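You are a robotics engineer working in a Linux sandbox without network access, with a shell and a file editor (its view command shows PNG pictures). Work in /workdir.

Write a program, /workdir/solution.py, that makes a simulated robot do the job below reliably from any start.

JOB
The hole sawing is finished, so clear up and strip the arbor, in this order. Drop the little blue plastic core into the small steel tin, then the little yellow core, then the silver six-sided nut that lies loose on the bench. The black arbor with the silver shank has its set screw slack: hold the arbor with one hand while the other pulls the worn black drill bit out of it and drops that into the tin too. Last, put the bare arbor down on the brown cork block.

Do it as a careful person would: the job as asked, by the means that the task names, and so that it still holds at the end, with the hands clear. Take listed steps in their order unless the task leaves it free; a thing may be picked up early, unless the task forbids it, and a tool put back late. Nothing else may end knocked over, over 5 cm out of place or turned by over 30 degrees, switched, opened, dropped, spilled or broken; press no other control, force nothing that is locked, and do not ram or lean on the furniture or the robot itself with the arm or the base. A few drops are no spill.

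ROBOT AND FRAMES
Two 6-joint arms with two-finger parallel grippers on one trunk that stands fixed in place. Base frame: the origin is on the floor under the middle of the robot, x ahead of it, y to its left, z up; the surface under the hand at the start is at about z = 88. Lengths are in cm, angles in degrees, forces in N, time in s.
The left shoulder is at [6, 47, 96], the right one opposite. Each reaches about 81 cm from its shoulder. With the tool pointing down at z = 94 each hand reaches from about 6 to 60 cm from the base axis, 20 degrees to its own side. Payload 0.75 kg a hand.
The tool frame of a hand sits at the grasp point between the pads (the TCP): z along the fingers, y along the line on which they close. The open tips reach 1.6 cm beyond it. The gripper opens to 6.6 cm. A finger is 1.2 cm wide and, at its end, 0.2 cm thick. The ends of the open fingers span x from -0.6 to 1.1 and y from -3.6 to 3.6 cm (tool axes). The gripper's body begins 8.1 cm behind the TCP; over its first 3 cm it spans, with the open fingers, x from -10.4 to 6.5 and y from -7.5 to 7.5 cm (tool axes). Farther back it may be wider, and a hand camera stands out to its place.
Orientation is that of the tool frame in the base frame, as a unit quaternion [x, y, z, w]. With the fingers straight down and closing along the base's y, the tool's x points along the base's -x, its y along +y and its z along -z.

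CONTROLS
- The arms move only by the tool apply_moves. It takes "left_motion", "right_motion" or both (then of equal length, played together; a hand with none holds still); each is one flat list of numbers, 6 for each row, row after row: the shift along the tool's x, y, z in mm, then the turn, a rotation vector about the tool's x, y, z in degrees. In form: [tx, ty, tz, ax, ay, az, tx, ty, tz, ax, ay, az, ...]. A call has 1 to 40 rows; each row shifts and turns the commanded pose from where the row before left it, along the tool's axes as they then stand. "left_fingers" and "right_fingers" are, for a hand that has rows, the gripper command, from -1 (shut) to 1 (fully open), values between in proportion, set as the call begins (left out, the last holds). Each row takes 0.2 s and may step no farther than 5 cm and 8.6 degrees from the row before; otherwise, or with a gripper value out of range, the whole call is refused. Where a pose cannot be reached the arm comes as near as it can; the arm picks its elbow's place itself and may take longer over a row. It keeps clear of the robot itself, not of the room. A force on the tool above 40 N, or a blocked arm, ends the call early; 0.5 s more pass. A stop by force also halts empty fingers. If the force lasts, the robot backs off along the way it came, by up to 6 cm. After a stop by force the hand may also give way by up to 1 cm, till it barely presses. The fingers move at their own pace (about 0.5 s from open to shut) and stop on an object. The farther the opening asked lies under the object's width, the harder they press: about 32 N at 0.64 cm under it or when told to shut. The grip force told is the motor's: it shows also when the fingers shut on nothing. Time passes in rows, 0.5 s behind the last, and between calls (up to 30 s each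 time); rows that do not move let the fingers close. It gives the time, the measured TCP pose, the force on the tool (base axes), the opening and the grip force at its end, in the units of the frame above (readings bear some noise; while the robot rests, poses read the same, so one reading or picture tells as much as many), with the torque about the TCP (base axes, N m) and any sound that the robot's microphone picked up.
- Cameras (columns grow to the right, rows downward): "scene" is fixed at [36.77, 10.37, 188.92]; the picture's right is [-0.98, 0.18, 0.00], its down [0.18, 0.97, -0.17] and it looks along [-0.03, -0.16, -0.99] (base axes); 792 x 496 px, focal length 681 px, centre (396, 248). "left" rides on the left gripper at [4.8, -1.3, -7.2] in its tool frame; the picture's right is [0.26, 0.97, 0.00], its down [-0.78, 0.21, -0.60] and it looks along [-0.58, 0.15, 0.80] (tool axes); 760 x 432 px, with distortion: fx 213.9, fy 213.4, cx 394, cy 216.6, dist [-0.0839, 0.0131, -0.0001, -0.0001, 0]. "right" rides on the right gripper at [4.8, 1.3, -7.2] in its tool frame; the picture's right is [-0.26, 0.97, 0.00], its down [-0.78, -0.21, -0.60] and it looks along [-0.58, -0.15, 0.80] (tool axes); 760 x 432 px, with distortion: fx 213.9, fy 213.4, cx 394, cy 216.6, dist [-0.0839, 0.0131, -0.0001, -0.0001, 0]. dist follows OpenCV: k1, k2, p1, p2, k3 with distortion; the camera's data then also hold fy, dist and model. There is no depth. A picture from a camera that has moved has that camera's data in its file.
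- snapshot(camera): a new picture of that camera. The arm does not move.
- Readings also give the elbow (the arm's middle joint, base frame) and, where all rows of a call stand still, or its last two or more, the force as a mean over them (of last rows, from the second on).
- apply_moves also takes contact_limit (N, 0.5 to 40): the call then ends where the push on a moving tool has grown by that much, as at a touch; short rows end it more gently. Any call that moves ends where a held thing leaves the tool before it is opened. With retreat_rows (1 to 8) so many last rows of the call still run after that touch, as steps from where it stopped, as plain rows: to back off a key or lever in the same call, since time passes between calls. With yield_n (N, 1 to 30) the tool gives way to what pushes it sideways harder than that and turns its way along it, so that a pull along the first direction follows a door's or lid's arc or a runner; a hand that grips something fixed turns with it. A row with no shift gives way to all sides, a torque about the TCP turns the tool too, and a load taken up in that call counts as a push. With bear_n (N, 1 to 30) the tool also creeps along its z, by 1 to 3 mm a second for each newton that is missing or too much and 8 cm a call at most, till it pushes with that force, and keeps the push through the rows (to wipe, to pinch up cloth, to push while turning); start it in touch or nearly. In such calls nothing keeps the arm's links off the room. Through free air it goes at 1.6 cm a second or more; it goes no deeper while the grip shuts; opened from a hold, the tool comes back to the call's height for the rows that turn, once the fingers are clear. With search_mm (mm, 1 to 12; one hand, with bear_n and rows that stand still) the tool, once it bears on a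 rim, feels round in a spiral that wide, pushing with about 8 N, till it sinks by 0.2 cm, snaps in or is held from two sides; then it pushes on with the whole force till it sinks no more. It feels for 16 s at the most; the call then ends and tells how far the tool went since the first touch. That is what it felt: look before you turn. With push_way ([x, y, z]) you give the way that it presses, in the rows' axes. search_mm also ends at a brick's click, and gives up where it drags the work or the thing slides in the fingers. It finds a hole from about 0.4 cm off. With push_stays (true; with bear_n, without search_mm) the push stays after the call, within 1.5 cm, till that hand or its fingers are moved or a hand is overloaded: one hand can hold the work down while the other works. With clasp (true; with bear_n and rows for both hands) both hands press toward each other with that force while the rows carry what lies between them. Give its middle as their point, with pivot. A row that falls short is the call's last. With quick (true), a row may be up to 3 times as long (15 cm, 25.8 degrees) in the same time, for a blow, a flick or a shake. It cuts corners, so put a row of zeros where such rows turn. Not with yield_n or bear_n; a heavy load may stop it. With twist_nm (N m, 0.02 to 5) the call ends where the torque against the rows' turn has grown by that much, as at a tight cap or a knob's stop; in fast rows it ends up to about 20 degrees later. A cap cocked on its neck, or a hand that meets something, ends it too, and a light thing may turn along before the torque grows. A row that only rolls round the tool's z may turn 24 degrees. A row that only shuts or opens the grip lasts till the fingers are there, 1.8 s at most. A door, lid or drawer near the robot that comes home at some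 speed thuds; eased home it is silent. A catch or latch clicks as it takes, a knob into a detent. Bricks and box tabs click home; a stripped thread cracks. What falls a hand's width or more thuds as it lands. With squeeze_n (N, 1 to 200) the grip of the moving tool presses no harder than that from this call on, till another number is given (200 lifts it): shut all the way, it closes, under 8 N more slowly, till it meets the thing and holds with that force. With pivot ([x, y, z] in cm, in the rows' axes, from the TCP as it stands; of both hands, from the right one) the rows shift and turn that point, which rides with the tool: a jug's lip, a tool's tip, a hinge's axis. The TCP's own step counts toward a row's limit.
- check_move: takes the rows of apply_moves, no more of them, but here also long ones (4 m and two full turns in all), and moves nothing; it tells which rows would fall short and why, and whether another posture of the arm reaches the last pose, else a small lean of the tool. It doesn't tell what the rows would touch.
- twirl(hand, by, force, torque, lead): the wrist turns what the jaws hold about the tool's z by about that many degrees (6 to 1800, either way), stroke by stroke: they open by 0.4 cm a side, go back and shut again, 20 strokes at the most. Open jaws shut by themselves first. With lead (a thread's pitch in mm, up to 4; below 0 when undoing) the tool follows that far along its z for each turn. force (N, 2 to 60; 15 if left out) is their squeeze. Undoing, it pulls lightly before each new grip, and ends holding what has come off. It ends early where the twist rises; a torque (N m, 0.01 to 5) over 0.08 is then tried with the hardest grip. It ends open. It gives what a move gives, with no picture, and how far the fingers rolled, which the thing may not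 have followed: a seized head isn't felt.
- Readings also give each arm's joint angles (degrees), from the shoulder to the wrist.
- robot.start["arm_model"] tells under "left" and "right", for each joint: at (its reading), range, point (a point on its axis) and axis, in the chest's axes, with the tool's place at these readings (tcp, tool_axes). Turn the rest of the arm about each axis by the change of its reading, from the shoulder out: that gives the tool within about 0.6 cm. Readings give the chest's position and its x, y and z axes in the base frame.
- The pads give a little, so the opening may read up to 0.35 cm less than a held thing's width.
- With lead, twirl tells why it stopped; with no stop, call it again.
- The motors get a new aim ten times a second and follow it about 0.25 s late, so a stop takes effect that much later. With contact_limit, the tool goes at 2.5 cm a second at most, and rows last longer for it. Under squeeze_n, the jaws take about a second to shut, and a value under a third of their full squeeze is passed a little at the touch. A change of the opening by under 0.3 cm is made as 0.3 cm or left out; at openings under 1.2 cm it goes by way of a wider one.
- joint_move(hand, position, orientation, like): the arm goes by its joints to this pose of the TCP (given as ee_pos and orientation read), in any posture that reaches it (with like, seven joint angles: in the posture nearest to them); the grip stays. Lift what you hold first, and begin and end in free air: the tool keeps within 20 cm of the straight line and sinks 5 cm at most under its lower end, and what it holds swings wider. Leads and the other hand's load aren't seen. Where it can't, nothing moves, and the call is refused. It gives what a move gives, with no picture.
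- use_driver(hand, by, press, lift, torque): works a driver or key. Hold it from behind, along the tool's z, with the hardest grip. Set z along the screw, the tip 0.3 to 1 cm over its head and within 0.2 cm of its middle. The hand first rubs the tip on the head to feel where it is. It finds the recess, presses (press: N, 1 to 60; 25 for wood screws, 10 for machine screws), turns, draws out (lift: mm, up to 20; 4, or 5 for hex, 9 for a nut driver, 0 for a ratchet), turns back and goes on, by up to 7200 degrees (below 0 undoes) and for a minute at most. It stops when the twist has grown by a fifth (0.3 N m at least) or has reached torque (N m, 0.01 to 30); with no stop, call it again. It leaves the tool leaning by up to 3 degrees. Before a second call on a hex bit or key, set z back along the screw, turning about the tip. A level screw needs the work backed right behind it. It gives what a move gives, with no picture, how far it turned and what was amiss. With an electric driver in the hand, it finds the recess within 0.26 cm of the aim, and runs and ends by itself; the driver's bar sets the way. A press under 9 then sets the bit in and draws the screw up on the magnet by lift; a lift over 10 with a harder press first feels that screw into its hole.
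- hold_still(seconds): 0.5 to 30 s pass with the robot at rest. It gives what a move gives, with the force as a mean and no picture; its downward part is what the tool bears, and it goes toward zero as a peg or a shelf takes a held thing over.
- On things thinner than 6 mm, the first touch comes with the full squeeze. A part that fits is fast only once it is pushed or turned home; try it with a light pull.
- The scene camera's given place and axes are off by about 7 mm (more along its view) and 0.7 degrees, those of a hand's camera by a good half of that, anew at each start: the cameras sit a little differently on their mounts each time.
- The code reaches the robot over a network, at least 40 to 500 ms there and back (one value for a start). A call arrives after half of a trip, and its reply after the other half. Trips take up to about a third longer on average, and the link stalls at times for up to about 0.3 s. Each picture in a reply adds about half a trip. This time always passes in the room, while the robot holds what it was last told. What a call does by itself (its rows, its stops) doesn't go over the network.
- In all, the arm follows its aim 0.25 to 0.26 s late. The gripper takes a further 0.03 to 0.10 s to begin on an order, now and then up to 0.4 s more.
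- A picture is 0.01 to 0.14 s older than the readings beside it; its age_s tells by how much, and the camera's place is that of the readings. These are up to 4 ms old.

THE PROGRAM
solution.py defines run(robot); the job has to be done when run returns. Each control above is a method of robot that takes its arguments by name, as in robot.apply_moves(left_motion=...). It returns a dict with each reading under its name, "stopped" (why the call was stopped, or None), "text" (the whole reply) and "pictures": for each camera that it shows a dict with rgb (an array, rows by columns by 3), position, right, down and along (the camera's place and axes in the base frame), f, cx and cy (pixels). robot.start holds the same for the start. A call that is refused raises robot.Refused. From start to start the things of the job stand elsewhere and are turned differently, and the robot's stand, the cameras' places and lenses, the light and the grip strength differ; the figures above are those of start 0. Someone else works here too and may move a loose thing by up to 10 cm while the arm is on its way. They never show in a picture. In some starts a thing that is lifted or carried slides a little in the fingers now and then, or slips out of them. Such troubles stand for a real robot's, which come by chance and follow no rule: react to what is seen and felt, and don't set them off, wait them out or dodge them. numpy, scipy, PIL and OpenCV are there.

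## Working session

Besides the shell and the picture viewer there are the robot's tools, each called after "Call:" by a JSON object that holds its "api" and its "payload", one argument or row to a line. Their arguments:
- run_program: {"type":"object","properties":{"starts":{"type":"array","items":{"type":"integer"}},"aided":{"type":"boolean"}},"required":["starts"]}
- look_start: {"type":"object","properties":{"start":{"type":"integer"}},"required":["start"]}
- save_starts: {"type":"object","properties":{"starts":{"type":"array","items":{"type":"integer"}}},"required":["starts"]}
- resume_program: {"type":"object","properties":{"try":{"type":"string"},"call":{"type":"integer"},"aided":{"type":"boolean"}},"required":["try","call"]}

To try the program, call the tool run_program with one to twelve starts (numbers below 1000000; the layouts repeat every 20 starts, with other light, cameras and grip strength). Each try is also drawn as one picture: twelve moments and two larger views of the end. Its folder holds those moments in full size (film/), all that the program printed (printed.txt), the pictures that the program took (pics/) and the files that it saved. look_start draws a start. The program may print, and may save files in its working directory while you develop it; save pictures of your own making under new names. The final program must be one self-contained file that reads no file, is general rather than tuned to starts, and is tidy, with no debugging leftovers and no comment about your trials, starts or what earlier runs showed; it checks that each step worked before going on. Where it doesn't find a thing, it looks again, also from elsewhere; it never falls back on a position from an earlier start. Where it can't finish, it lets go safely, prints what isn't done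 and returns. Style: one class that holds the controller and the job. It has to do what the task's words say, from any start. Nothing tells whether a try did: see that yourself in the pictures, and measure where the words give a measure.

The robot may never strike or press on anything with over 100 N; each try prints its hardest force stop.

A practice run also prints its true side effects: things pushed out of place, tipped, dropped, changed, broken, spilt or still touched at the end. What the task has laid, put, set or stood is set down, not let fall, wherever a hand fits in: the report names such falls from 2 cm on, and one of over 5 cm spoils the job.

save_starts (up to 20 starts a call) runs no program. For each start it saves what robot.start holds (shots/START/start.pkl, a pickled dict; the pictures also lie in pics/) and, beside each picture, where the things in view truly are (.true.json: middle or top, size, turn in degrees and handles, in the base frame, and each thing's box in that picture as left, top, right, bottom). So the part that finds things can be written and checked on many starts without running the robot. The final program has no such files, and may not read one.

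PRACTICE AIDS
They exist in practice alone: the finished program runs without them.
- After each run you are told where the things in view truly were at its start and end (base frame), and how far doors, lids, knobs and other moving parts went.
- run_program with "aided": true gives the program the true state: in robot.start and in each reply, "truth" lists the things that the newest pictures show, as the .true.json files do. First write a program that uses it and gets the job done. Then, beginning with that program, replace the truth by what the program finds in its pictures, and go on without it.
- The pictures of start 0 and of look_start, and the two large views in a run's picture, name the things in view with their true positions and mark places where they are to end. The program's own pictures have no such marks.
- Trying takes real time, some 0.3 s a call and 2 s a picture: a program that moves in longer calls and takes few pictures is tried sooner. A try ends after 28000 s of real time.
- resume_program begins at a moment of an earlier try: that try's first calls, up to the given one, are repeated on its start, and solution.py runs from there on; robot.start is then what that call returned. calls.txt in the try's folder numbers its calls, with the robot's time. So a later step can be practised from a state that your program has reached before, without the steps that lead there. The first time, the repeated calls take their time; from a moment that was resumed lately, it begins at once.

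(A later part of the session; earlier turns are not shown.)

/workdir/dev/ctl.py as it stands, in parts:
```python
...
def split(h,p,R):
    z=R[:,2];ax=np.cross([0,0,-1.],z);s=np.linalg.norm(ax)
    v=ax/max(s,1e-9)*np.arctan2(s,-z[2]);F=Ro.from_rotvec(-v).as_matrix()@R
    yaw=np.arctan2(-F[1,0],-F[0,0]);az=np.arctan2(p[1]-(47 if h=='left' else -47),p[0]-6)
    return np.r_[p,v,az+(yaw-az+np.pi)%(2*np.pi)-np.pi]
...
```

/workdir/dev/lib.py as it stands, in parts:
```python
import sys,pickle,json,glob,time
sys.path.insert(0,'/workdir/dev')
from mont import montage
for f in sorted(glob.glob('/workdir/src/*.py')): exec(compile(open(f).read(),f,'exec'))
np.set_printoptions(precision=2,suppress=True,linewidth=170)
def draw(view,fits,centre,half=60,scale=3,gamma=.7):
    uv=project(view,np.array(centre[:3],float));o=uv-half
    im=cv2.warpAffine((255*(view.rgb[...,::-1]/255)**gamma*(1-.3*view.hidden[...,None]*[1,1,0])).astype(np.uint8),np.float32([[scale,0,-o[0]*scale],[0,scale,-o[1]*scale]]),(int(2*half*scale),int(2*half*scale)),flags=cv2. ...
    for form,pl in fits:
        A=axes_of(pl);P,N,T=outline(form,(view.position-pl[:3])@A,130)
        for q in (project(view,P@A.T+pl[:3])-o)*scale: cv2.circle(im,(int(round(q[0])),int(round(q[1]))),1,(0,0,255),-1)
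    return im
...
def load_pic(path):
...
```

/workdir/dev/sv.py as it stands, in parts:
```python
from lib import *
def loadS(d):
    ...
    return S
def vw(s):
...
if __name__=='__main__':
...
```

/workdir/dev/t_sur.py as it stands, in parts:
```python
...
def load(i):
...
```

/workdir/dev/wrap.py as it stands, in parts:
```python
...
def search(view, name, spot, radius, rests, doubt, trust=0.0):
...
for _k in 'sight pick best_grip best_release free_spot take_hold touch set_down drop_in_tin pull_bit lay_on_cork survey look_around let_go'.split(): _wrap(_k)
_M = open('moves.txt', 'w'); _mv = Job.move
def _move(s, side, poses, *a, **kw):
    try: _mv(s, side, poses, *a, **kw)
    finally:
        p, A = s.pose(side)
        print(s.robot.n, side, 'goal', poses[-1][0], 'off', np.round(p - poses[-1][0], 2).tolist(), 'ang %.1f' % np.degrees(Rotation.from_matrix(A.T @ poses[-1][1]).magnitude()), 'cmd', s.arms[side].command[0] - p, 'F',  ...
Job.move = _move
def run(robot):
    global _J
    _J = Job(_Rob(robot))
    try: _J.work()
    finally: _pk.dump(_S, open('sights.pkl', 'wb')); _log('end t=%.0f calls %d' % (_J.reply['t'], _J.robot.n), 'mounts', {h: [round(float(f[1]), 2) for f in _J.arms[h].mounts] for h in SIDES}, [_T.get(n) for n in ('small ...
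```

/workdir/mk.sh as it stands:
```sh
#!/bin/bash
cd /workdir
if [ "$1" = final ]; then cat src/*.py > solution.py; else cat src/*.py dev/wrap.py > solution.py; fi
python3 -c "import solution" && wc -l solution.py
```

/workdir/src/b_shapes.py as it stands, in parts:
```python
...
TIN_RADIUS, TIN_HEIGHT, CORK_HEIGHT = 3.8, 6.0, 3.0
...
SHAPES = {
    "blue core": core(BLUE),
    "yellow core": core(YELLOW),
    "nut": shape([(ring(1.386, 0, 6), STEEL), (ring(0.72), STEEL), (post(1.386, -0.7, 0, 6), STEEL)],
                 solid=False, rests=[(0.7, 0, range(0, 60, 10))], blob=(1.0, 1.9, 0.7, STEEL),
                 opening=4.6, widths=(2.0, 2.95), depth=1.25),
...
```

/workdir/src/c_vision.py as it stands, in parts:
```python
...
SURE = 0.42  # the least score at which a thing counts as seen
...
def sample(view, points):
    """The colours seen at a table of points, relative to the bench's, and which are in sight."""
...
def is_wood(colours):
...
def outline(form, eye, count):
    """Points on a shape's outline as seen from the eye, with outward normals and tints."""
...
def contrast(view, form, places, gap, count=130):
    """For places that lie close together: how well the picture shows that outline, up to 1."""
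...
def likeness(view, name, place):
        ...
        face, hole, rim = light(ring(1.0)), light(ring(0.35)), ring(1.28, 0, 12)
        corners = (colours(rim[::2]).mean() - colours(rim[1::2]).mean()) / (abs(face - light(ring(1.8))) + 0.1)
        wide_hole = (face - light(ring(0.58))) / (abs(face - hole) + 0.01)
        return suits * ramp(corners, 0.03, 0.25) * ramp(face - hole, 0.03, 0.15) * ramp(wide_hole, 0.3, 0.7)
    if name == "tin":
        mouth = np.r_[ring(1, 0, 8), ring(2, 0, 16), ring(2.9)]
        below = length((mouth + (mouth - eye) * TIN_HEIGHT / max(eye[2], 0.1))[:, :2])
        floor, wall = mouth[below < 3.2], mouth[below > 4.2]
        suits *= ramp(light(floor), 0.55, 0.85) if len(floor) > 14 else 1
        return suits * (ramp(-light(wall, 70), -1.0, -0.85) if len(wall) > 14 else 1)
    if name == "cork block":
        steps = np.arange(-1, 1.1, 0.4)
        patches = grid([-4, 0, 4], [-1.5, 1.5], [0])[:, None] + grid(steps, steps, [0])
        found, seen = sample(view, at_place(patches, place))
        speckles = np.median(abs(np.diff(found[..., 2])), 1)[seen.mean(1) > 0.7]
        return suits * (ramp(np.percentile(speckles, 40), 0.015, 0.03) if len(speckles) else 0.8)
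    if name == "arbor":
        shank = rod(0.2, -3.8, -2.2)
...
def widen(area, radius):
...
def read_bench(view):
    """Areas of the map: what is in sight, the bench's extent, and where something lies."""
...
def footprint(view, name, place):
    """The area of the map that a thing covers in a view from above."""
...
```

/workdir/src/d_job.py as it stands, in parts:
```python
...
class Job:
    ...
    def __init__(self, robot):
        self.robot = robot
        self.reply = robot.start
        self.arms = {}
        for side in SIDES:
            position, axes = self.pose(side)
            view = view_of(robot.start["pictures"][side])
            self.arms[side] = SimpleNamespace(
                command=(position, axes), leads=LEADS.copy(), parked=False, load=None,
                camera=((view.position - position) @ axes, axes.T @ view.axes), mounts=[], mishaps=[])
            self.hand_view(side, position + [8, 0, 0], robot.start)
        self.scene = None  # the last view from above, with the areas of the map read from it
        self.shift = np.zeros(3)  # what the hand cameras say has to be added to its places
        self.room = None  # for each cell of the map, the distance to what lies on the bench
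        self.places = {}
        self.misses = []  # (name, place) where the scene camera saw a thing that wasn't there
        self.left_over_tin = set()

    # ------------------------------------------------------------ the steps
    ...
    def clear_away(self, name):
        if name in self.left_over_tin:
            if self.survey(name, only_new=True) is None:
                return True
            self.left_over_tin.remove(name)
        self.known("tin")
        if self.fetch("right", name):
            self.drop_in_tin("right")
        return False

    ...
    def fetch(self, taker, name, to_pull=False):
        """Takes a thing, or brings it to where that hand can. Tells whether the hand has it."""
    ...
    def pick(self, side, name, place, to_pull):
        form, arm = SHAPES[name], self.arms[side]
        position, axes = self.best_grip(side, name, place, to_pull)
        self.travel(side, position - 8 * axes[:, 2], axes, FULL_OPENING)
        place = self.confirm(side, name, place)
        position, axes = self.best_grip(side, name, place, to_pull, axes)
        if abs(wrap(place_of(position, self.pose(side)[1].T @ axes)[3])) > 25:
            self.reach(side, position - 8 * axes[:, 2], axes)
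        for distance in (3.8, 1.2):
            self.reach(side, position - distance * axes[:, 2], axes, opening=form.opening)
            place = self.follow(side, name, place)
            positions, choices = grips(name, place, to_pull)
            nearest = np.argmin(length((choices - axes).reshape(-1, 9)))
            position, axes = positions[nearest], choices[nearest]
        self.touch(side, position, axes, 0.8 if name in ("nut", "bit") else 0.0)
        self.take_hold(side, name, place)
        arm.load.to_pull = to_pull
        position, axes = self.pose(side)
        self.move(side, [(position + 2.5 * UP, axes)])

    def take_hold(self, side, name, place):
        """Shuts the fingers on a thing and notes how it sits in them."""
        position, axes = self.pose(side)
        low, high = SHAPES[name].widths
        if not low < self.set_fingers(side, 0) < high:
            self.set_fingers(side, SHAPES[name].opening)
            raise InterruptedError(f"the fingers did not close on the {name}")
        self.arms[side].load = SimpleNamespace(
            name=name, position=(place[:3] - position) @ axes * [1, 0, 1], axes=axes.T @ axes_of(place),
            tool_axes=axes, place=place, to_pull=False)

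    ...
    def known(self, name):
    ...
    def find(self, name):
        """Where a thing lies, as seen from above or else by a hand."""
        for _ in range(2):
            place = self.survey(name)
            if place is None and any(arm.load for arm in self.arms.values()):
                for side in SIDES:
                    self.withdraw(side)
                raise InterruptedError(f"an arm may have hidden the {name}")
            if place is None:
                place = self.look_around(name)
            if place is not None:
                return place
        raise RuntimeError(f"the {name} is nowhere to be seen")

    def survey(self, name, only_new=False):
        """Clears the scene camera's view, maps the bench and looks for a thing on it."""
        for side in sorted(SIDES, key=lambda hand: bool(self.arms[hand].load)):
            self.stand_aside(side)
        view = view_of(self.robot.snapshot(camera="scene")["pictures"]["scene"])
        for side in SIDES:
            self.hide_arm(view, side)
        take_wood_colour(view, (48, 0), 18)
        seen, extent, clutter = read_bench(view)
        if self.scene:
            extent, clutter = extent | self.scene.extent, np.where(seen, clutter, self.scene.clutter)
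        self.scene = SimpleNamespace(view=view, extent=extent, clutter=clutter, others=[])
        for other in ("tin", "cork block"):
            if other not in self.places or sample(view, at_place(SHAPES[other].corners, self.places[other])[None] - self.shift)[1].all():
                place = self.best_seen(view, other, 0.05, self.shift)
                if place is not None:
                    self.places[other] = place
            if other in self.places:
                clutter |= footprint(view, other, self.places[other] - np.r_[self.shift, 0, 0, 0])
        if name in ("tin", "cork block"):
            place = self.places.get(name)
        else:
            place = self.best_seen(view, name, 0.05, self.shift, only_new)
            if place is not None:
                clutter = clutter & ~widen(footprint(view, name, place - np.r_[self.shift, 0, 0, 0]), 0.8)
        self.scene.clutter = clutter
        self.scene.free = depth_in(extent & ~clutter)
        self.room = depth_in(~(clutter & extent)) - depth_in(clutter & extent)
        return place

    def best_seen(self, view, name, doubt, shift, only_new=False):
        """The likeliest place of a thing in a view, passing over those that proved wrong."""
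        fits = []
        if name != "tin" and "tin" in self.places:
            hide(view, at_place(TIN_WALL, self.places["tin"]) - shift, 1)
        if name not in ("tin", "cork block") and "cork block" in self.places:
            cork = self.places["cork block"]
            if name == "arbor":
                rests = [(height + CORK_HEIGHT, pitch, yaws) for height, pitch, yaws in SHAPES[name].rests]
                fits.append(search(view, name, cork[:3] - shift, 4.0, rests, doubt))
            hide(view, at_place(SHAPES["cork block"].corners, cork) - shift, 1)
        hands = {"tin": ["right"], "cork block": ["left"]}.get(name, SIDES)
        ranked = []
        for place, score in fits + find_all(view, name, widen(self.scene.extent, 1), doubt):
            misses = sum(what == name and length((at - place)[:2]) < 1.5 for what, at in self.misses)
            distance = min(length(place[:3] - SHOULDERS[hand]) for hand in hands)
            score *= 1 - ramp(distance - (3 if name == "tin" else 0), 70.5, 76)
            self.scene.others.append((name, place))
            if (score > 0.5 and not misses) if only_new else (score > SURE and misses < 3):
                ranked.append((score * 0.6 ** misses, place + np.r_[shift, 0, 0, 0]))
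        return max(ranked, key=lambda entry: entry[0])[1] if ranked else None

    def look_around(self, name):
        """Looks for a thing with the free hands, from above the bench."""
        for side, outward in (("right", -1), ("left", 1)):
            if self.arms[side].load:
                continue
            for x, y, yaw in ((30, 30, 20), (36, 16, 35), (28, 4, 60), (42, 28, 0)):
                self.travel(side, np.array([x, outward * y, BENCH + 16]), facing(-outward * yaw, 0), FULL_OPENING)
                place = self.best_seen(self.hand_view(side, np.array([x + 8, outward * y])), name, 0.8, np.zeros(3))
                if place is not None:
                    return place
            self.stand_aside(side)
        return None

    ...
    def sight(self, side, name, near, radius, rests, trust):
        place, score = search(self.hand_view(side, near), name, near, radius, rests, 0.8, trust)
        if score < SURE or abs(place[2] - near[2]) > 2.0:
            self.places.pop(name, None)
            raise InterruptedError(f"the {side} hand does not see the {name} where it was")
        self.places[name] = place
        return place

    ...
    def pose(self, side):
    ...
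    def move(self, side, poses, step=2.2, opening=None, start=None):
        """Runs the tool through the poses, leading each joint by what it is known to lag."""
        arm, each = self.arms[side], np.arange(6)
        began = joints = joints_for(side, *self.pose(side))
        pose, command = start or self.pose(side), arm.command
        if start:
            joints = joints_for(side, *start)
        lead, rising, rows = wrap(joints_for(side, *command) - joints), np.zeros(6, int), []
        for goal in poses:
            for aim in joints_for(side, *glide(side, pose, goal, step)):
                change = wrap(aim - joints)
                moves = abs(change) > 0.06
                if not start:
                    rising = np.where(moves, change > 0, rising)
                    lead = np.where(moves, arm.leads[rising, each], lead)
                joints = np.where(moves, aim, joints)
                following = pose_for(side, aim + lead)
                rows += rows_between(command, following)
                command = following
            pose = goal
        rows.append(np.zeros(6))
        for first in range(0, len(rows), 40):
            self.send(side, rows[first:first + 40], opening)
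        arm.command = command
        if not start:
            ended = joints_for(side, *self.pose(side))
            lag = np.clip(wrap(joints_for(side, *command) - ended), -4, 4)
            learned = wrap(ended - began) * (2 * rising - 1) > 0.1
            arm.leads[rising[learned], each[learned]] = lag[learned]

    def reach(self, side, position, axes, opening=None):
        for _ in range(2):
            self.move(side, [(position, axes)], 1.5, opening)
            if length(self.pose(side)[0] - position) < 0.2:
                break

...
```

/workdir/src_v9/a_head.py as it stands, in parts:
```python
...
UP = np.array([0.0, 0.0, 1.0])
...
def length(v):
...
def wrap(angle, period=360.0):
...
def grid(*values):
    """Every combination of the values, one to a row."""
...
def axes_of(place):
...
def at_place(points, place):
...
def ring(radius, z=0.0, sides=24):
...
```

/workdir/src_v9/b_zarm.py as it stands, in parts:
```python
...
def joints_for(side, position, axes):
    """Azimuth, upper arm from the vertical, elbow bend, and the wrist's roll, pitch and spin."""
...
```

```bash
cd /workdir/dev; export OMP_NUM_THREADS=1; python3 sv.py 011_start12:70,72,77,79,81 011_start14:59,62,155,162 011_start15:92,95,97,98 010_start1:nut; sed -n '/drop_in_tin/,+6p' ../runs/011_start12/dev.txt | cut -c1-150 | sed -n 15,30p; sed -n '/pick right arbor/,+14p' ../runs/011_start15/dev.txt | cut -c1-150
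```

```text
70 t=126 drop_in_tin right Fmax 10
70 t=126 best_release right Fmax 0
   -> [ 49.7 -25.5  95. ] yaw 30 lean 5 strain 0.00 crowd 0.35
   72 sight tin 0.20 like 0.38 [ 49.4 -29.4  95.1  -0.   -2.5   0.7] d [-0.8 -4.1  1.1] err [-0.5 -3.4  1.1]
!! sight the right hand does not see the tin where it was
72 t=130 survey tin Fmax 21
72 t=130 free_spot right Fmax 0
74 t=134 drop_in_tin right Fmax 7
74 t=134 best_release right Fmax 0
   -> [ 49.2 -25.6  94.3] yaw 180 lean -0 strain 0.00 crowd 0.53
   76 sight tin 0.53 like 0.66 [ 49.6 -25.4  94.1  -0.   -0.4   2.2] d [-0.6 -0.1  0.1] err [-0.3  0.6  0.1]
   78 sight tin 0.65 like 0.18 [ 49.6 -25.5  94.1  -0.   -1.2   2.2] d [ 0.  -0.2  0. ] err [-0.3  0.5  0.1]
   81 sight tin 0.83 like 1.00 [ 49.7 -25.8  94.4  -0.   -1.4  -0.4] d [ 0.1 -0.2  0.2] err [-0.2  0.2  0.4]
81 t=149 let_go right Fmax 23
112 t=211 drop_in_tin right Fmax 16
112 t=211 best_release right Fmax 0
90 t=170 pick right arbor Fmax 0
90 t=170 best_grip right arbor Fmax 0
   -> [55.1 -4.1 90.1] yaw 92 lean 40 strain 4.51 crowd 3.36
   92 sight arbor 0.51 like 0.76 [ 55.1  -4.3  89.2 268.1 -11.3   0.4] d [-0.   0.  -0.3] err [ 0.1 -0.3 -0.2]
92 t=184 best_grip right arbor Fmax 26
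   -> [55.1 -4.  89.8] yaw 88 lean 40 strain 1.67 crowd 3.01
   94 sight arbor 0.70 like 0.75 [ 55.   -4.1  89.2 270.1 -12.9   0.1] d [-0.1  0.2 -0. ] err [ 0.  -0.1 -0.2]
   97 sight arbor 0.60 like 0.75 [ 54.9  -4.2  89.3 273.4 -12.3   0.4] d [-0.1 -0.   0.1] err [-0.1 -0.2 -0.1]
97 t=189 touch right Fmax 31
   at [55.  -4.  89.9] w 5.18 [54.9 -3.9 89.8]
101 t=194 take_hold right arbor Fmax 33
   at [55.  -3.9 89.8] w 2.48 [0.5 0.  0.3]
103 t=197 free_spot right Fmax 17
   -> [44.  -0.3 90.1] yaw 94 lean 40 strain 0.00 crowd 0.00
103 t=197 set_down right Fmax 0
```

View /tmp/a.png

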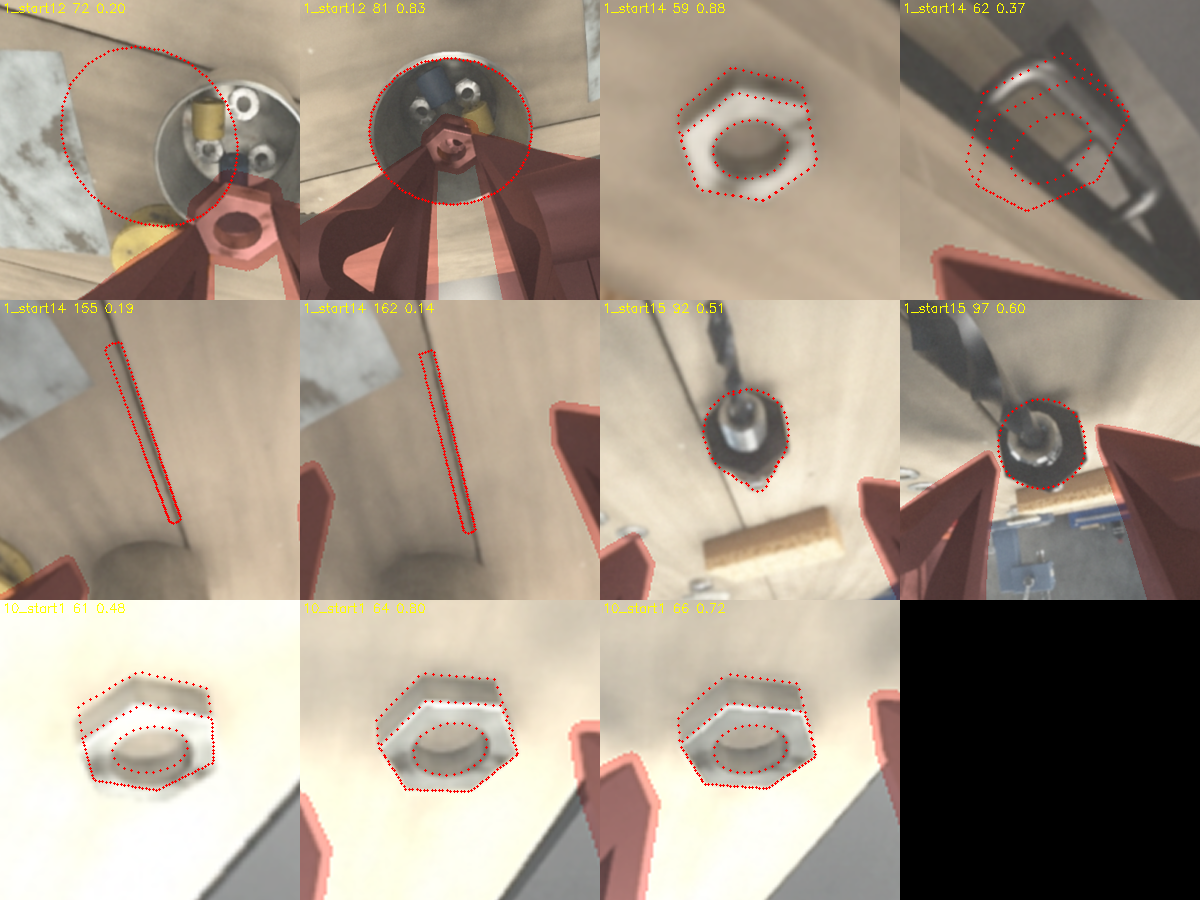

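```bash
cd /workdir/dev; export OMP_NUM_THREADS=1; awk '$1>=91 && $1<=104' ../runs/011_start15/moves.txt; cat > t_tin.py <<'E'
from sv import *
R=[]
for d in sorted(glob.glob('/workdir/runs/01[01]*')):
    d=d.split('/')[-1]
    for s in loadS(d):
        if s['name']!='tin' or s['radius']<4: continue
        v=vw(s);place,sc=search(v,'tin',s['spot'],s['radius'],s['rests'],.8,1.0)
        def colours(points):
            found, seen = sample(v, at_place(points, place)[None])
            return (found[seen] if seen.any() else found[0]) + 0.02
        def light(points, percent=50): return np.percentile(colours(points).mean(1), percent)
        eye = (v.position - place[:3]) @ axes_of(place)
        mouth = np.r_[ring(1, 0, 8), ring(2, 0, 16), ring(2.9)]
        below = length((mouth + (mouth - eye) * TIN_HEIGHT / max(eye[2], 0.1))[:, :2])
        floor, wall = mouth[below < 3.2], mouth[below > 4.2]
        points, normals, _ = outline(SHAPES['tin'], eye, 60)
        R.append([sc,s['score'],length(place[:3]-s['place'][:3]),light(floor) if len(floor)>14 else 9,light(wall,70) if len(wall)>14 else 0,is_wood(colours(points + 0.8 * normals)).mean()])
R=np.array(R);print('contrast score diff floor wall wood');print(np.percentile(R,[0,2,10,50,90,98,100],axis=0));print(R[np.argsort(R[:,1])[:8]])
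E
python3 t_tin.py
```

```text
91 right goal [55.3 -9.2 96.2] off [0.1, -0.06, -0.31] ang 0.6 cmd [0.1 0.4 1. ] F [-23.  -12.5  -2. ] w 6.59 
93 right goal [55.  -6.5 92.7] off [-0.05, 0.07, 0.15] ang 0.7 cmd [0.  0.3 0.5] F [5.1 1.1 5.8] w 5.18 
95 right goal [55.  -4.6 90.7] off [-0.29, 0.02, -0.65] ang 0.8 cmd [0.2 0.3 1. ] F [-26.5 -15.5  -1.6] w 5.18 
96 right goal [55.  -4.6 90.7] off [0.16, -0.23, -0.14] ang 0.2 cmd [0.4 0.  1.2] F [-26.7 -13.3  -2.1] w 5.18 
98 right goal [54.9 -3.9 90.3] off [0.01, -0.12, -0.07] ang 0.2 cmd [0.2 0.4 1. ] F [-28.2 -16.5  -1.5] w 5.18 
99 right goal [54.9 -4.  90. ] off [0.06, 0.03, 0.02] ang 0.2 cmd [0.1 0.3 1. ] F [-23.4 -13.9  -0.2] w 5.18 touch
100 right goal [54.9 -4.  89.8] off [0.08, 0.05, 0.26] ang 0.3 cmd [0.1 0.3 0.8] F [6.2 2.4 5.3] w 5.18 touch
101 right goal [54.9 -4.  89.5] off [0.1, 0.06, 0.38] ang 0.3 cmd [0.1 0.3 0.7] F [-2.8 -2.5  3. ] w 5.18 touch
103 right goal [55.  -3.9 92.3] off [-0.03, 0.02, -0.74] ang 0.4 cmd [0.2 0.3 3.2] F [-13.1  -6.9  -8.1] w 2.48 
104 right goal [44.  -0.3 94.3] off [-0.0, -0.07, -1.79] ang 1.9 cmd [0.  0.4 3.5] F [20.4 17.5 -3.4] w 2.48 
contrast score diff floor wall wood
[[0.68 0.2  0.   0.61 0.37 0.54]
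 [0.69 0.51 0.   0.7  0.37 0.73]
 [0.74 0.71 0.   0.91 0.4  0.85]
 [0.82 0.81 0.01 9.   0.46 1.  ]
 [0.89 0.89 0.06 9.   0.57 1.  ]
 [0.9  0.9  0.36 9.   0.66 1.  ]
 [0.91 0.91 3.98 9.   0.66 1.  ]]
[[0.78 0.2  3.98 0.61 0.46 0.88]
 [0.83 0.51 0.1  0.69 0.48 1.  ]
 [0.8  0.53 0.01 0.75 0.57 1.  ]
 [0.68 0.68 0.   9.   0.5  1.  ]
 [0.69 0.69 0.   9.   0.42 0.9 ]
 [0.78 0.7  0.01 0.83 0.48 1.  ]
 [0.72 0.72 0.01 9.   0.45 1.  ]
 [0.73 0.73 0.   0.95 0.5  1.  ]]
```

```bash
cd /workdir; for k in 12 18 19; do grep left runs/011_start$k/moves.txt | tail -n 22 | cut -c1-130; sed -n '/lay_on_cork/,/let_go/p' runs/011_start$k/dev.txt | cut -c1-140; echo; done
```

```text
93 left goal [44.1 -3.5 89.7] off [-0.02, 0.04, -0.06] ang 0.3 cmd [ 0.2 -0.4  1. ] F [-18.8  19.7   0.1] w 5.2 
95 left goal [44.1 -4.4 89.6] off [0.08, -0.02, 0.02] ang 0.2 cmd [ 0.2 -0.4  1.1] F [-19.3  19.3  -0.1] w 5.2 
96 left goal [44.2 -4.4 89.4] off [0.0, -0.02, 0.07] ang 0.4 cmd [ 0.2 -0.4  1. ] F [-13.8  15.3   1.8] w 5.2 touch
97 left goal [44.2 -4.4 89.1] off [0.01, -0.06, 0.2] ang 0.3 cmd [ 0.2 -0.3  0.9] F [-10.4  10.    3. ] w 5.2 touch
98 left goal [44.2 -4.4 88.9] off [0.01, -0.09, 0.24] ang 0.3 cmd [ 0.2 -0.3  0.8] F [-10.9  11.7   4. ] w 5.2 touch
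100 left goal [44.3 -4.6 91.5] off [-0.32, 0.32, -2.17] ang 2.3 cmd [ 0.3 -0.5  2.5] F [-13.   14.4  -3.6] w 2.44 
101 left goal [40.  -3.1 94.2] off [-0.26, 0.13, -3.35] ang 3.8 cmd [ 0.  -0.3  3.3] F [ 19.  -20.   -3.8] w 2.44 
112 left goal [28.  14.9 94.2] off [0.07, 0.07, 0.84] ang 1.4 cmd [0.1 0.  1.2] F [ 11.2 -11.4  -2.6] w 2.41 
126 left goal [39.2 27.9 94.2] off [-0.12, 0.22, 0.14] ang 0.6 cmd [ 0.2 -0.1  0.1] F [-0.5 -1.2  4.7] w 2.37 
128 left goal [40.  25.7 93.2] off [0.18, 0.02, 0.59] ang 0.8 cmd [ 0.6 -0.4  0.7] F [-13.1   6.4  -0.6] w 2.37 
129 left goal [40.  25.7 93.2] off [0.14, -0.17, 0.09] ang 0.4 cmd [ 0.1 -0.1  0.1] F [3.1 0.8 6.6] w 2.37 
131 left goal [40.2 25.7 94.2] off [-0.06, -0.04, -0.09] ang 0.5 cmd [ 0.5 -0.3  0.7] F [-12.5   5.5  -4.1] w 2.37 
132 left goal [40.2 25.7 94. ] off [-0.03, 0.03, -0.14] ang 0.3 cmd [ 0.1 -0.1  0.2] F [-1.9  1.5  3.2] w 2.37 
133 left goal [40.2 25.8 93.6] off [-0.02, -0.02, 0.04] ang 0.4 cmd [ 0.1 -0.1  0.2] F [0.1 0.4 4.5] w 2.37 touch
134 left goal [40.2 25.8 93.3] off [0.04, -0.06, 0.17] ang 0.3 cmd [ 0.1 -0.1  0. ] F [3.1 0.5 6.1] w 2.37 touch
135 left goal [40.2 25.8 93.1] off [0.04, -0.07, 0.2] ang 0.3 cmd [ 0.1 -0.1  0. ] F [2.2 0.2 5.6] w 2.37 touch
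136 left goal [40.2 25.8 92.8] off [-0.01, -0.07, 0.11] ang 0.3 cmd [ 0.1 -0.1  0.1] F [2.7 0.  6.5] w 2.37 touch
137 left goal [40.2 25.8 92.6] off [0.02, -0.09, 0.12] ang 0.3 cmd [ 0.1 -0.1  0.1] F [ 3.4 -0.3  6. ] w 2.37 touch
138 left goal [40.2 25.8 92.3] off [0.02, -0.1, 0.16] ang 0.3 cmd [ 0.1 -0.   0.1] F [ 2.5 -0.5  5.3] w 2.37 touch
139 left goal [40.2 25.8 92.1] off [0.07, -0.11, 0.3] ang 0.1 cmd [ 0.  -0.  -0.1] F [ 2.1 -0.4  7.4] w 2.37 touch
144 left goal [40.2 25.6 94.8] off [0.14, 0.05, 0.25] ang 0.5 cmd [ 0.5 -0.1  1.7] F [ -1.3  -1.6 -10.5] w 5.15 
145 left goal [ 12.  24. 106.] off [0.18, 0.07, 0.25] ang 0.8 cmd [-0.1 -0.3  0.3] F [-1.1  9.  -7.4] w 5.15 
125 t=235 lay_on_cork left Fmax 13
   127 sight cork block 0.72 like 1.00 [ 40.   25.8  90.  132.3  -1.7  -3.1] d [ 0.  -0.9 -1. ] err [-0.7 -0.6 -1. ]
   130 sight cork block 0.76 like 1.00 [ 40.2  25.8  90.1 131.7  -2.2   0.5] d [0.2 0.  0.1] err [-0.5 -0.6 -0.9]
130 t=245 set_down left Fmax 15
131 t=247 touch left Fmax 14
   at [40.3 25.7 92.4] w 2.37 [ 0.  -0.   0.7]
139 t=256 let_go left Fmax 8

129 left goal [40.4 -5.2 91. ] off [0.03, -0.16, 0.08] ang 0.3 cmd [ 0.1 -0.3  1. ] F [-15.8  19.3  -2.1] w 5.2 
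131 left goal [40.5 -5.9 90.6] off [-0.17, 0.18, -0.29] ang 0.5 cmd [ 0.2 -0.5  1. ] F [-14.6  19.   -0.3] w 5.2 
132 left goal [40.5 -5.9 90.6] off [0.02, -0.07, 0.09] ang 0.2 cmd [ 0.2 -0.4  0.9] F [-16.1  19.7  -2.5] w 5.2 
133 left goal [40.5 -6.  90.4] off [0.01, 0.02, 0.05] ang 0.3 cmd [ 0.2 -0.4  0.9] F [-11.1  15.    0.6] w 5.2 touch
134 left goal [40.5 -6.  90.2] off [0.03, 0.01, 0.19] ang 0.3 cmd [ 0.1 -0.4  0.7] F [-3.6  6.4  3.3] w 5.2 touch
135 left goal [40.5 -6.  89.9] off [0.03, 0.0, 0.06] ang 0.3 cmd [ 0.1 -0.4  0.8] F [-8.3 10.7  1.7] w 5.2 touch
137 left goal [40.6 -6.  92.5] off [-0.26, 0.2, -2.12] ang 1.8 cmd [ 0.3 -0.5  2.8] F [-9.1 10.9 -6.5] w 2.41 
138 left goal [38.  -3.1 94.2] off [-0.24, 0.27, -2.99] ang 3.3 cmd [ 0.2 -0.3  3.2] F [ 17.5 -19.4  -2.9] w 2.41 
151 left goal [44.  14.9 94.2] off [-0.14, 0.03, 0.25] ang 0.5 cmd [ 0.2 -0.   2.4] F [ 15.2 -10.   -3.4] w 2.4 
164 left goal [30.7 17.4 94.2] off [0.04, -0.05, 0.4] ang 0.8 cmd [ 0.1 -0.1  0.2] F [ 2.  -1.4  2.8] w 2.4 
166 left goal [33.  18.5 93.8] off [0.21, -0.12, 0.28] ang 0.8 cmd [ 0.1 -0.   0.2] F [ 0.4 -3.2  6. ] w 2.4 
167 left goal [33.  18.5 93.8] off [0.12, 0.06, -0.03] ang 0.2 cmd [-0.1 -0.   0.3] F [ 2.9 -1.8  3. ] w 2.4 
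169 left goal [32.8 18.5 94.2] off [-0.13, 0.08, 0.29] ang 0.9 cmd [-0.  -0.2  1.2] F [  6.2 -12.2  -1.7] w 2.4 
170 left goal [32.8 18.5 93.9] off [-0.02, 0.12, 0.13] ang 0.3 cmd [ 0.  -0.3  0.2] F [ 0.  -0.6  4.7] w 2.4 
171 left goal [32.8 18.6 93.8] off [0.02, -0.09, 0.02] ang 0.3 cmd [ 0.  -0.2  0.2] F [ 1.8 -1.7  5.5] w 2.4 touch
172 left goal [32.8 18.6 93.5] off [0.0, -0.09, 0.07] ang 0.3 cmd [ 0.  -0.2  0.1] F [ 1.9 -3.4  5.7] w 2.4 touch
173 left goal [32.8 18.6 93.3] off [0.01, -0.15, -0.02] ang 0.3 cmd [ 0.  -0.1  0.2] F [ 0.7 -2.5  4.8] w 2.4 touch
174 left goal [32.8 18.6 93. ] off [-0.07, -0.12, 0.04] ang 0.4 cmd [ 0.1 -0.2  0.2] F [ 1.3 -3.9  6.5] w 2.4 touch
175 left goal [32.8 18.6 92.8] off [0.0, -0.19, 0.28] ang 0.5 cmd [ 0.  -0.1 -0.1] F [ 0.2 -2.4  9.6] w 2.4 touch
176 left goal [32.8 18.6 92.5] off [0.0, -0.27, 0.44] ang 0.7 cmd [ 0.  -0.  -0.2] F [-1.1 -1.  11.9] w 2.41 touch
181 left goal [32.9 18.2 95.4] off [0.0, -0.43, 0.05] ang 0.6 cmd [ 0.3 -0.   1.8] F [-0.7  0.4 -9.8] w 5.19 
182 left goal [ 12.  24. 106.] off [0.01, 0.23, 0.51] ang 0.8 cmd [-0.3  0.2  0.4] F [  3.6 -10.6   5.1] w 5.19 
163 t=266 lay_on_cork left Fmax 14
   165 sight cork block 0.87 like 1.00 [32.9 18.5 90.7 23.9  0.8  1.5] d [ 0.9  0.6 -0.3] err [ 0.6  1.2 -0.3]
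   168 sight cork block 0.75 like 1.00 [32.7 18.4 90.7 24.   1.1 -0.2] d [-0.2 -0.  -0. ] err [ 0.4  1.1 -0.3]
168 t=278 set_down left Fmax 7
169 t=280 touch left Fmax 14
   at [32.8 18.3 93. ] w 2.41 [-0.1 -0.   0.6]
176 t=286 let_go left Fmax 12

122 left goal [50.2  7.9 93.3] off [-0.08, -0.04, -0.1] ang 0.5 cmd [ 0.  -0.3  0.6] F [-2.5  3.3  3.5] w 5.18 
124 left goal [50.3  6.7 91.3] off [-0.1, -0.02, 0.04] ang 0.4 cmd [ 0.3 -0.4  0.9] F [-10.9   8.8   1.6] w 5.18 
126 left goal [50.4  6.2 90.8] off [0.18, -0.05, -0.13] ang 0.4 cmd [ 0.2 -0.3  1. ] F [-18.7  13.7  -1.5] w 5.18 
127 left goal [50.4  6.2 90.8] off [0.16, 0.02, -0.15] ang 0.7 cmd [0.1 0.1 1.2] F [ 2.7 -3.6  2.2] w 5.18 
128 left goal [50.6  6.2 90.5] off [0.04, 0.05, 0.24] ang 0.7 cmd [0.1 0.  1. ] F [ 5.1 -3.7  3.1] w 5.18 touch
129 left goal [50.6  6.2 90.2] off [-0.03, 0.05, 0.38] ang 0.8 cmd [0.2 0.  0.8] F [ 6.5 -6.   4.2] w 5.18 touch
131 left goal [50.5  6.3 92.8] off [-0.27, 0.2, -1.91] ang 2.1 cmd [ 0.3 -0.3  3.1] F [-6.8  4.4 -8.5] w 2.44 
132 left goal [44.   3.  94.4] off [0.01, 0.05, -1.82] ang 2.3 cmd [-0.1 -0.3  2.9] F [ 18.5 -14.9  -2.5] w 2.44 
144 left goal [42.  15.  94.4] off [0.15, 0.28, 0.42] ang 0.9 cmd [ 0.  -0.1  1.9] F [14.  -8.4 -3.4] w 2.4 
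160 left goal [33.5 22.1 94.4] off [-0.27, -0.02, -0.07] ang 0.9 cmd [-0.1  0.1  0.2] F [ 2.3 -0.7  3.7] w 2.4 
162 left goal [34.1 23.9 93.7] off [0.02, -0.29, 0.34] ang 1.3 cmd [ 0.1 -0.   1.1] F [  6.6 -11.   -3.1] w 2.4 
163 left goal [34.1 23.9 93.7] off [0.01, 0.07, 0.29] ang 0.4 cmd [0.  0.1 0.1] F [ 1.5 -1.9  3.4] w 2.4 
165 left goal [33.5 23.2 94.4] off [-0.27, -0.09, -0.11] ang 0.7 cmd [ 0.2 -0.3  0.5] F [-6.2 12.5 -4.2] w 2.4 
166 left goal [33.5 23.2 94.2] off [-0.07, -0.1, -0.05] ang 0.7 cmd [0.1 0.1 0.2] F [ 1.4 -3.7  4.9] w 2.4 
167 left goal [33.4 23.1 93.9] off [0.0, 0.01, -0.01] ang 0.8 cmd [0.1 0.  0.2] F [ 1.  -3.3  5.2] w 2.4 touch
168 left goal [33.4 23.1 93.6] off [0.02, -0.01, 0.02] ang 0.8 cmd [0.1 0.1 0.2] F [ 0.  -2.   5.8] w 2.4 touch
169 left goal [33.4 23.1 93.4] off [-0.03, 0.06, 0.02] ang 0.8 cmd [ 0.2 -0.   0.2] F [ 0.4 -2.   5.3] w 2.4 touch
170 left goal [33.4 23.1 93.1] off [0.03, 0.01, 0.03] ang 0.6 cmd [0.1 0.  0.2] F [-0.2 -2.9  4.5] w 2.4 touch
171 left goal [33.4 23.1 92.9] off [0.04, 0.06, 0.17] ang 0.8 cmd [ 0.1 -0.   0. ] F [-0.1 -4.1  7.2] w 2.4 touch
172 left goal [33.4 23.1 92.6] off [0.14, 0.03, 0.39] ang 0.8 cmd [-0.   0.  -0.2] F [-1.3 -1.1  9.4] w 2.4 touch
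177 left goal [33.5 23.2 95.1] off [-0.01, -0.06, -0.02] ang 0.3 cmd [ 0.2 -0.3  1.5] F [ 0.2  1.3 -9.7] w 5.2 
178 left goal [ 12.  24. 106.] off [-0.03, 0.18, 0.26] ang 0.7 cmd [-0.1  0.2  0.5] F [ 2.4 -7.7  1.1] w 5.2 
159 t=303 lay_on_cork left Fmax 13
   161 sight cork block 0.83 like 1.00 [34.1 24.  90.3 39.2  0.9  0.1] d [-0.7  1.  -0.7] err [-0.1  0.8 -0.7]
   164 sight cork block 0.78 like 1.00 [33.5 23.2 90.4 39.5  1.7  0.1] d [-0.6 -0.7  0. ] err [-0.7  0.  -0.6]
164 t=316 set_down left Fmax 13
165 t=319 touch left Fmax 15
   at [33.5 23.1 93. ] w 2.4 [ 0. -0.  1.]
172 t=328 let_go left Fmax 10
```

```bash
cd /workdir; python3 - <<'E'
p='src/d_job.py';s=open(p).read()
def rep(a,b,n=1):
    global s
    assert s.count(a)==n,(a,s.count(a));s=s.replace(a,b)
rep('''        self.left_over_tin = set()
''','''        self.first_view = None
        self.left_over_tin = set()
''')
rep('''        if name in self.left_over_tin:
            if self.survey(name, only_new=True) is None:
                return True
            self.left_over_tin.remove(name)
        self.known("tin")
        if self.fetch("right", name):
''','''        if name in self.left_over_tin and self.survey(name) is None:
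            return True
        self.known("tin")
        if self.fetch("right", name):
''')
rep('''        for _ in range(2):
            place = self.survey(name)
''','''        for _ in range(2):
            place = self.survey(name)
            if place is None and name in self.left_over_tin:
                raise InterruptedError(f"the {name} is not on the bench after all")
''')
rep('''            raise InterruptedError(f"the fingers did not close on the {name}")
''','''            raise InterruptedError(f"the fingers did not close on the {name}")
        self.left_over_tin.discard(name)
''')
rep("def survey(self, name, only_new=False):","def survey(self, name):")
rep('''        seen, extent, clutter = read_bench(view)
''','''        self.first_view = self.first_view or view
        seen, extent, clutter = read_bench(view)
''')
rep('''            place = self.best_seen(view, name, 0.05, self.shift, only_new)
            if place is not None:
                clutter = clutter & ~widen(footprint(view, name, place - np.r_[self.shift, 0, 0, 0]), 0.8)''','''            place = self.best_seen(view, name, 0.05, self.shift)
            if place is not None:
                whole = "arbor with bit" if name == "arbor" else name
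                clutter = clutter & ~widen(footprint(view, whole, place - np.r_[self.shift, 0, 0, 0]), 0.8)''')
rep("def best_seen(self, view, name, doubt, shift, only_new=False):","def best_seen(self, view, name, doubt, shift):")
rep('''            if (score > 0.5 and not misses) if only_new else (score > SURE and misses < 3):
''','''            if (name == "bit" or name in self.left_over_tin) and self.was_there(name, place + np.r_[shift - self.shift, 0, 0, 0], doubt):
                continue
            if score > SURE and misses < (2 if name in self.left_over_tin else 3):
''')
rep('''    def look_around(self, name):''','''    def was_there(self, name, place, doubt):
        """Whether the first view from above already showed such an outline at a place."""
        steps = np.linspace(-3, 3, 21) * doubt
        places = place + grid(steps, steps, [0], [0], [0], [0])
        return contrast(self.first_view, SHAPES[name], places, 0.15).max() > 0.4

    def look_around(self, name):''')
rep("if score < SURE or abs(place[2] - near[2]) > 2.0:","if score < SURE or abs(place[2] - near[2]) > 2.0 or length((place - near)[:2]) > 1.2 * radius + 1.2:")
rep('''        self.move(side, [(position + 2.5 * UP, axes)])

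    def take_hold''','''        self.reach(side, position + 3.0 * UP, axes, leeway=0.8)

    def take_hold''')
rep('''    def reach(self, side, position, axes, opening=None):
        for _ in range(2):
            self.move(side, [(position, axes)], 1.5, opening)
            if length(self.pose(side)[0] - position) < 0.2:''','''    def reach(self, side, position, axes, opening=None, leeway=0.2):
        for _ in range(2):
            self.move(side, [(position, axes)], 1.5, opening)
            if length(self.pose(side)[0] - position) < leeway:''')
rep('''            learned = wrap(ended - began) * (2 * rising - 1) > 0.1
            arm.leads[rising[learned], each[learned]] = lag[learned]
''','''            way = 2 * rising - 1
            learned = asked & ((wrap(ended - began) * way > 0.1) | ((lag - lead) * way > 0))
            arm.leads[rising[learned], each[learned]] = lag[learned]
''')
rep('''                    rising = np.where(moves, change > 0, rising)
''','''                    rising, asked = np.where(moves, change > 0, rising), asked | moves
''')
rep('''        for goal in poses:
            for aim''','''        asked = np.zeros(6, bool)
        for goal in poses:
            for aim''')
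open(p,'w').write(s)
p='src/c_vision.py';s=open(p).read()
rep("if len(floor) > 14 else 1\n","if len(floor) > 14 and length(eye) > 40 else 1\n")
open(p,'w').write(s)
p='dev/wrap.py';s=open(p).read()
rep('''    try: _mv(s, side, poses, *a, **kw)
    finally:
        p, A = s.pose(side)
''','''    j0 = joints_for(side, *s.pose(side))
    try: _mv(s, side, poses, *a, **kw)
    finally:
        p, A = s.pose(side); j1 = joints_for(side, p, A)
        _L.append(dict(n=s.robot.n, side=side, j0=j0, j1=j1, aim=joints_for(side, *poses[-1]), lag=wrap(joints_for(side, *s.arms[side].command) - j1), load=s.arms[side].load and s.arms[side].load.name, poses=len(poses), touch=bool(kw.get('start')), p=p, A=A))
''')
rep("_M = open(","_L = []; _M = open(")
rep("_pk.dump(_S, open('sights.pkl', 'wb'));","_pk.dump(_S, open('sights.pkl', 'wb')); _pk.dump(_L, open('lags.pkl', 'wb'));")
open(p,'w').write(s)
E
./mk.sh
```

```text
1255 solution.py
```

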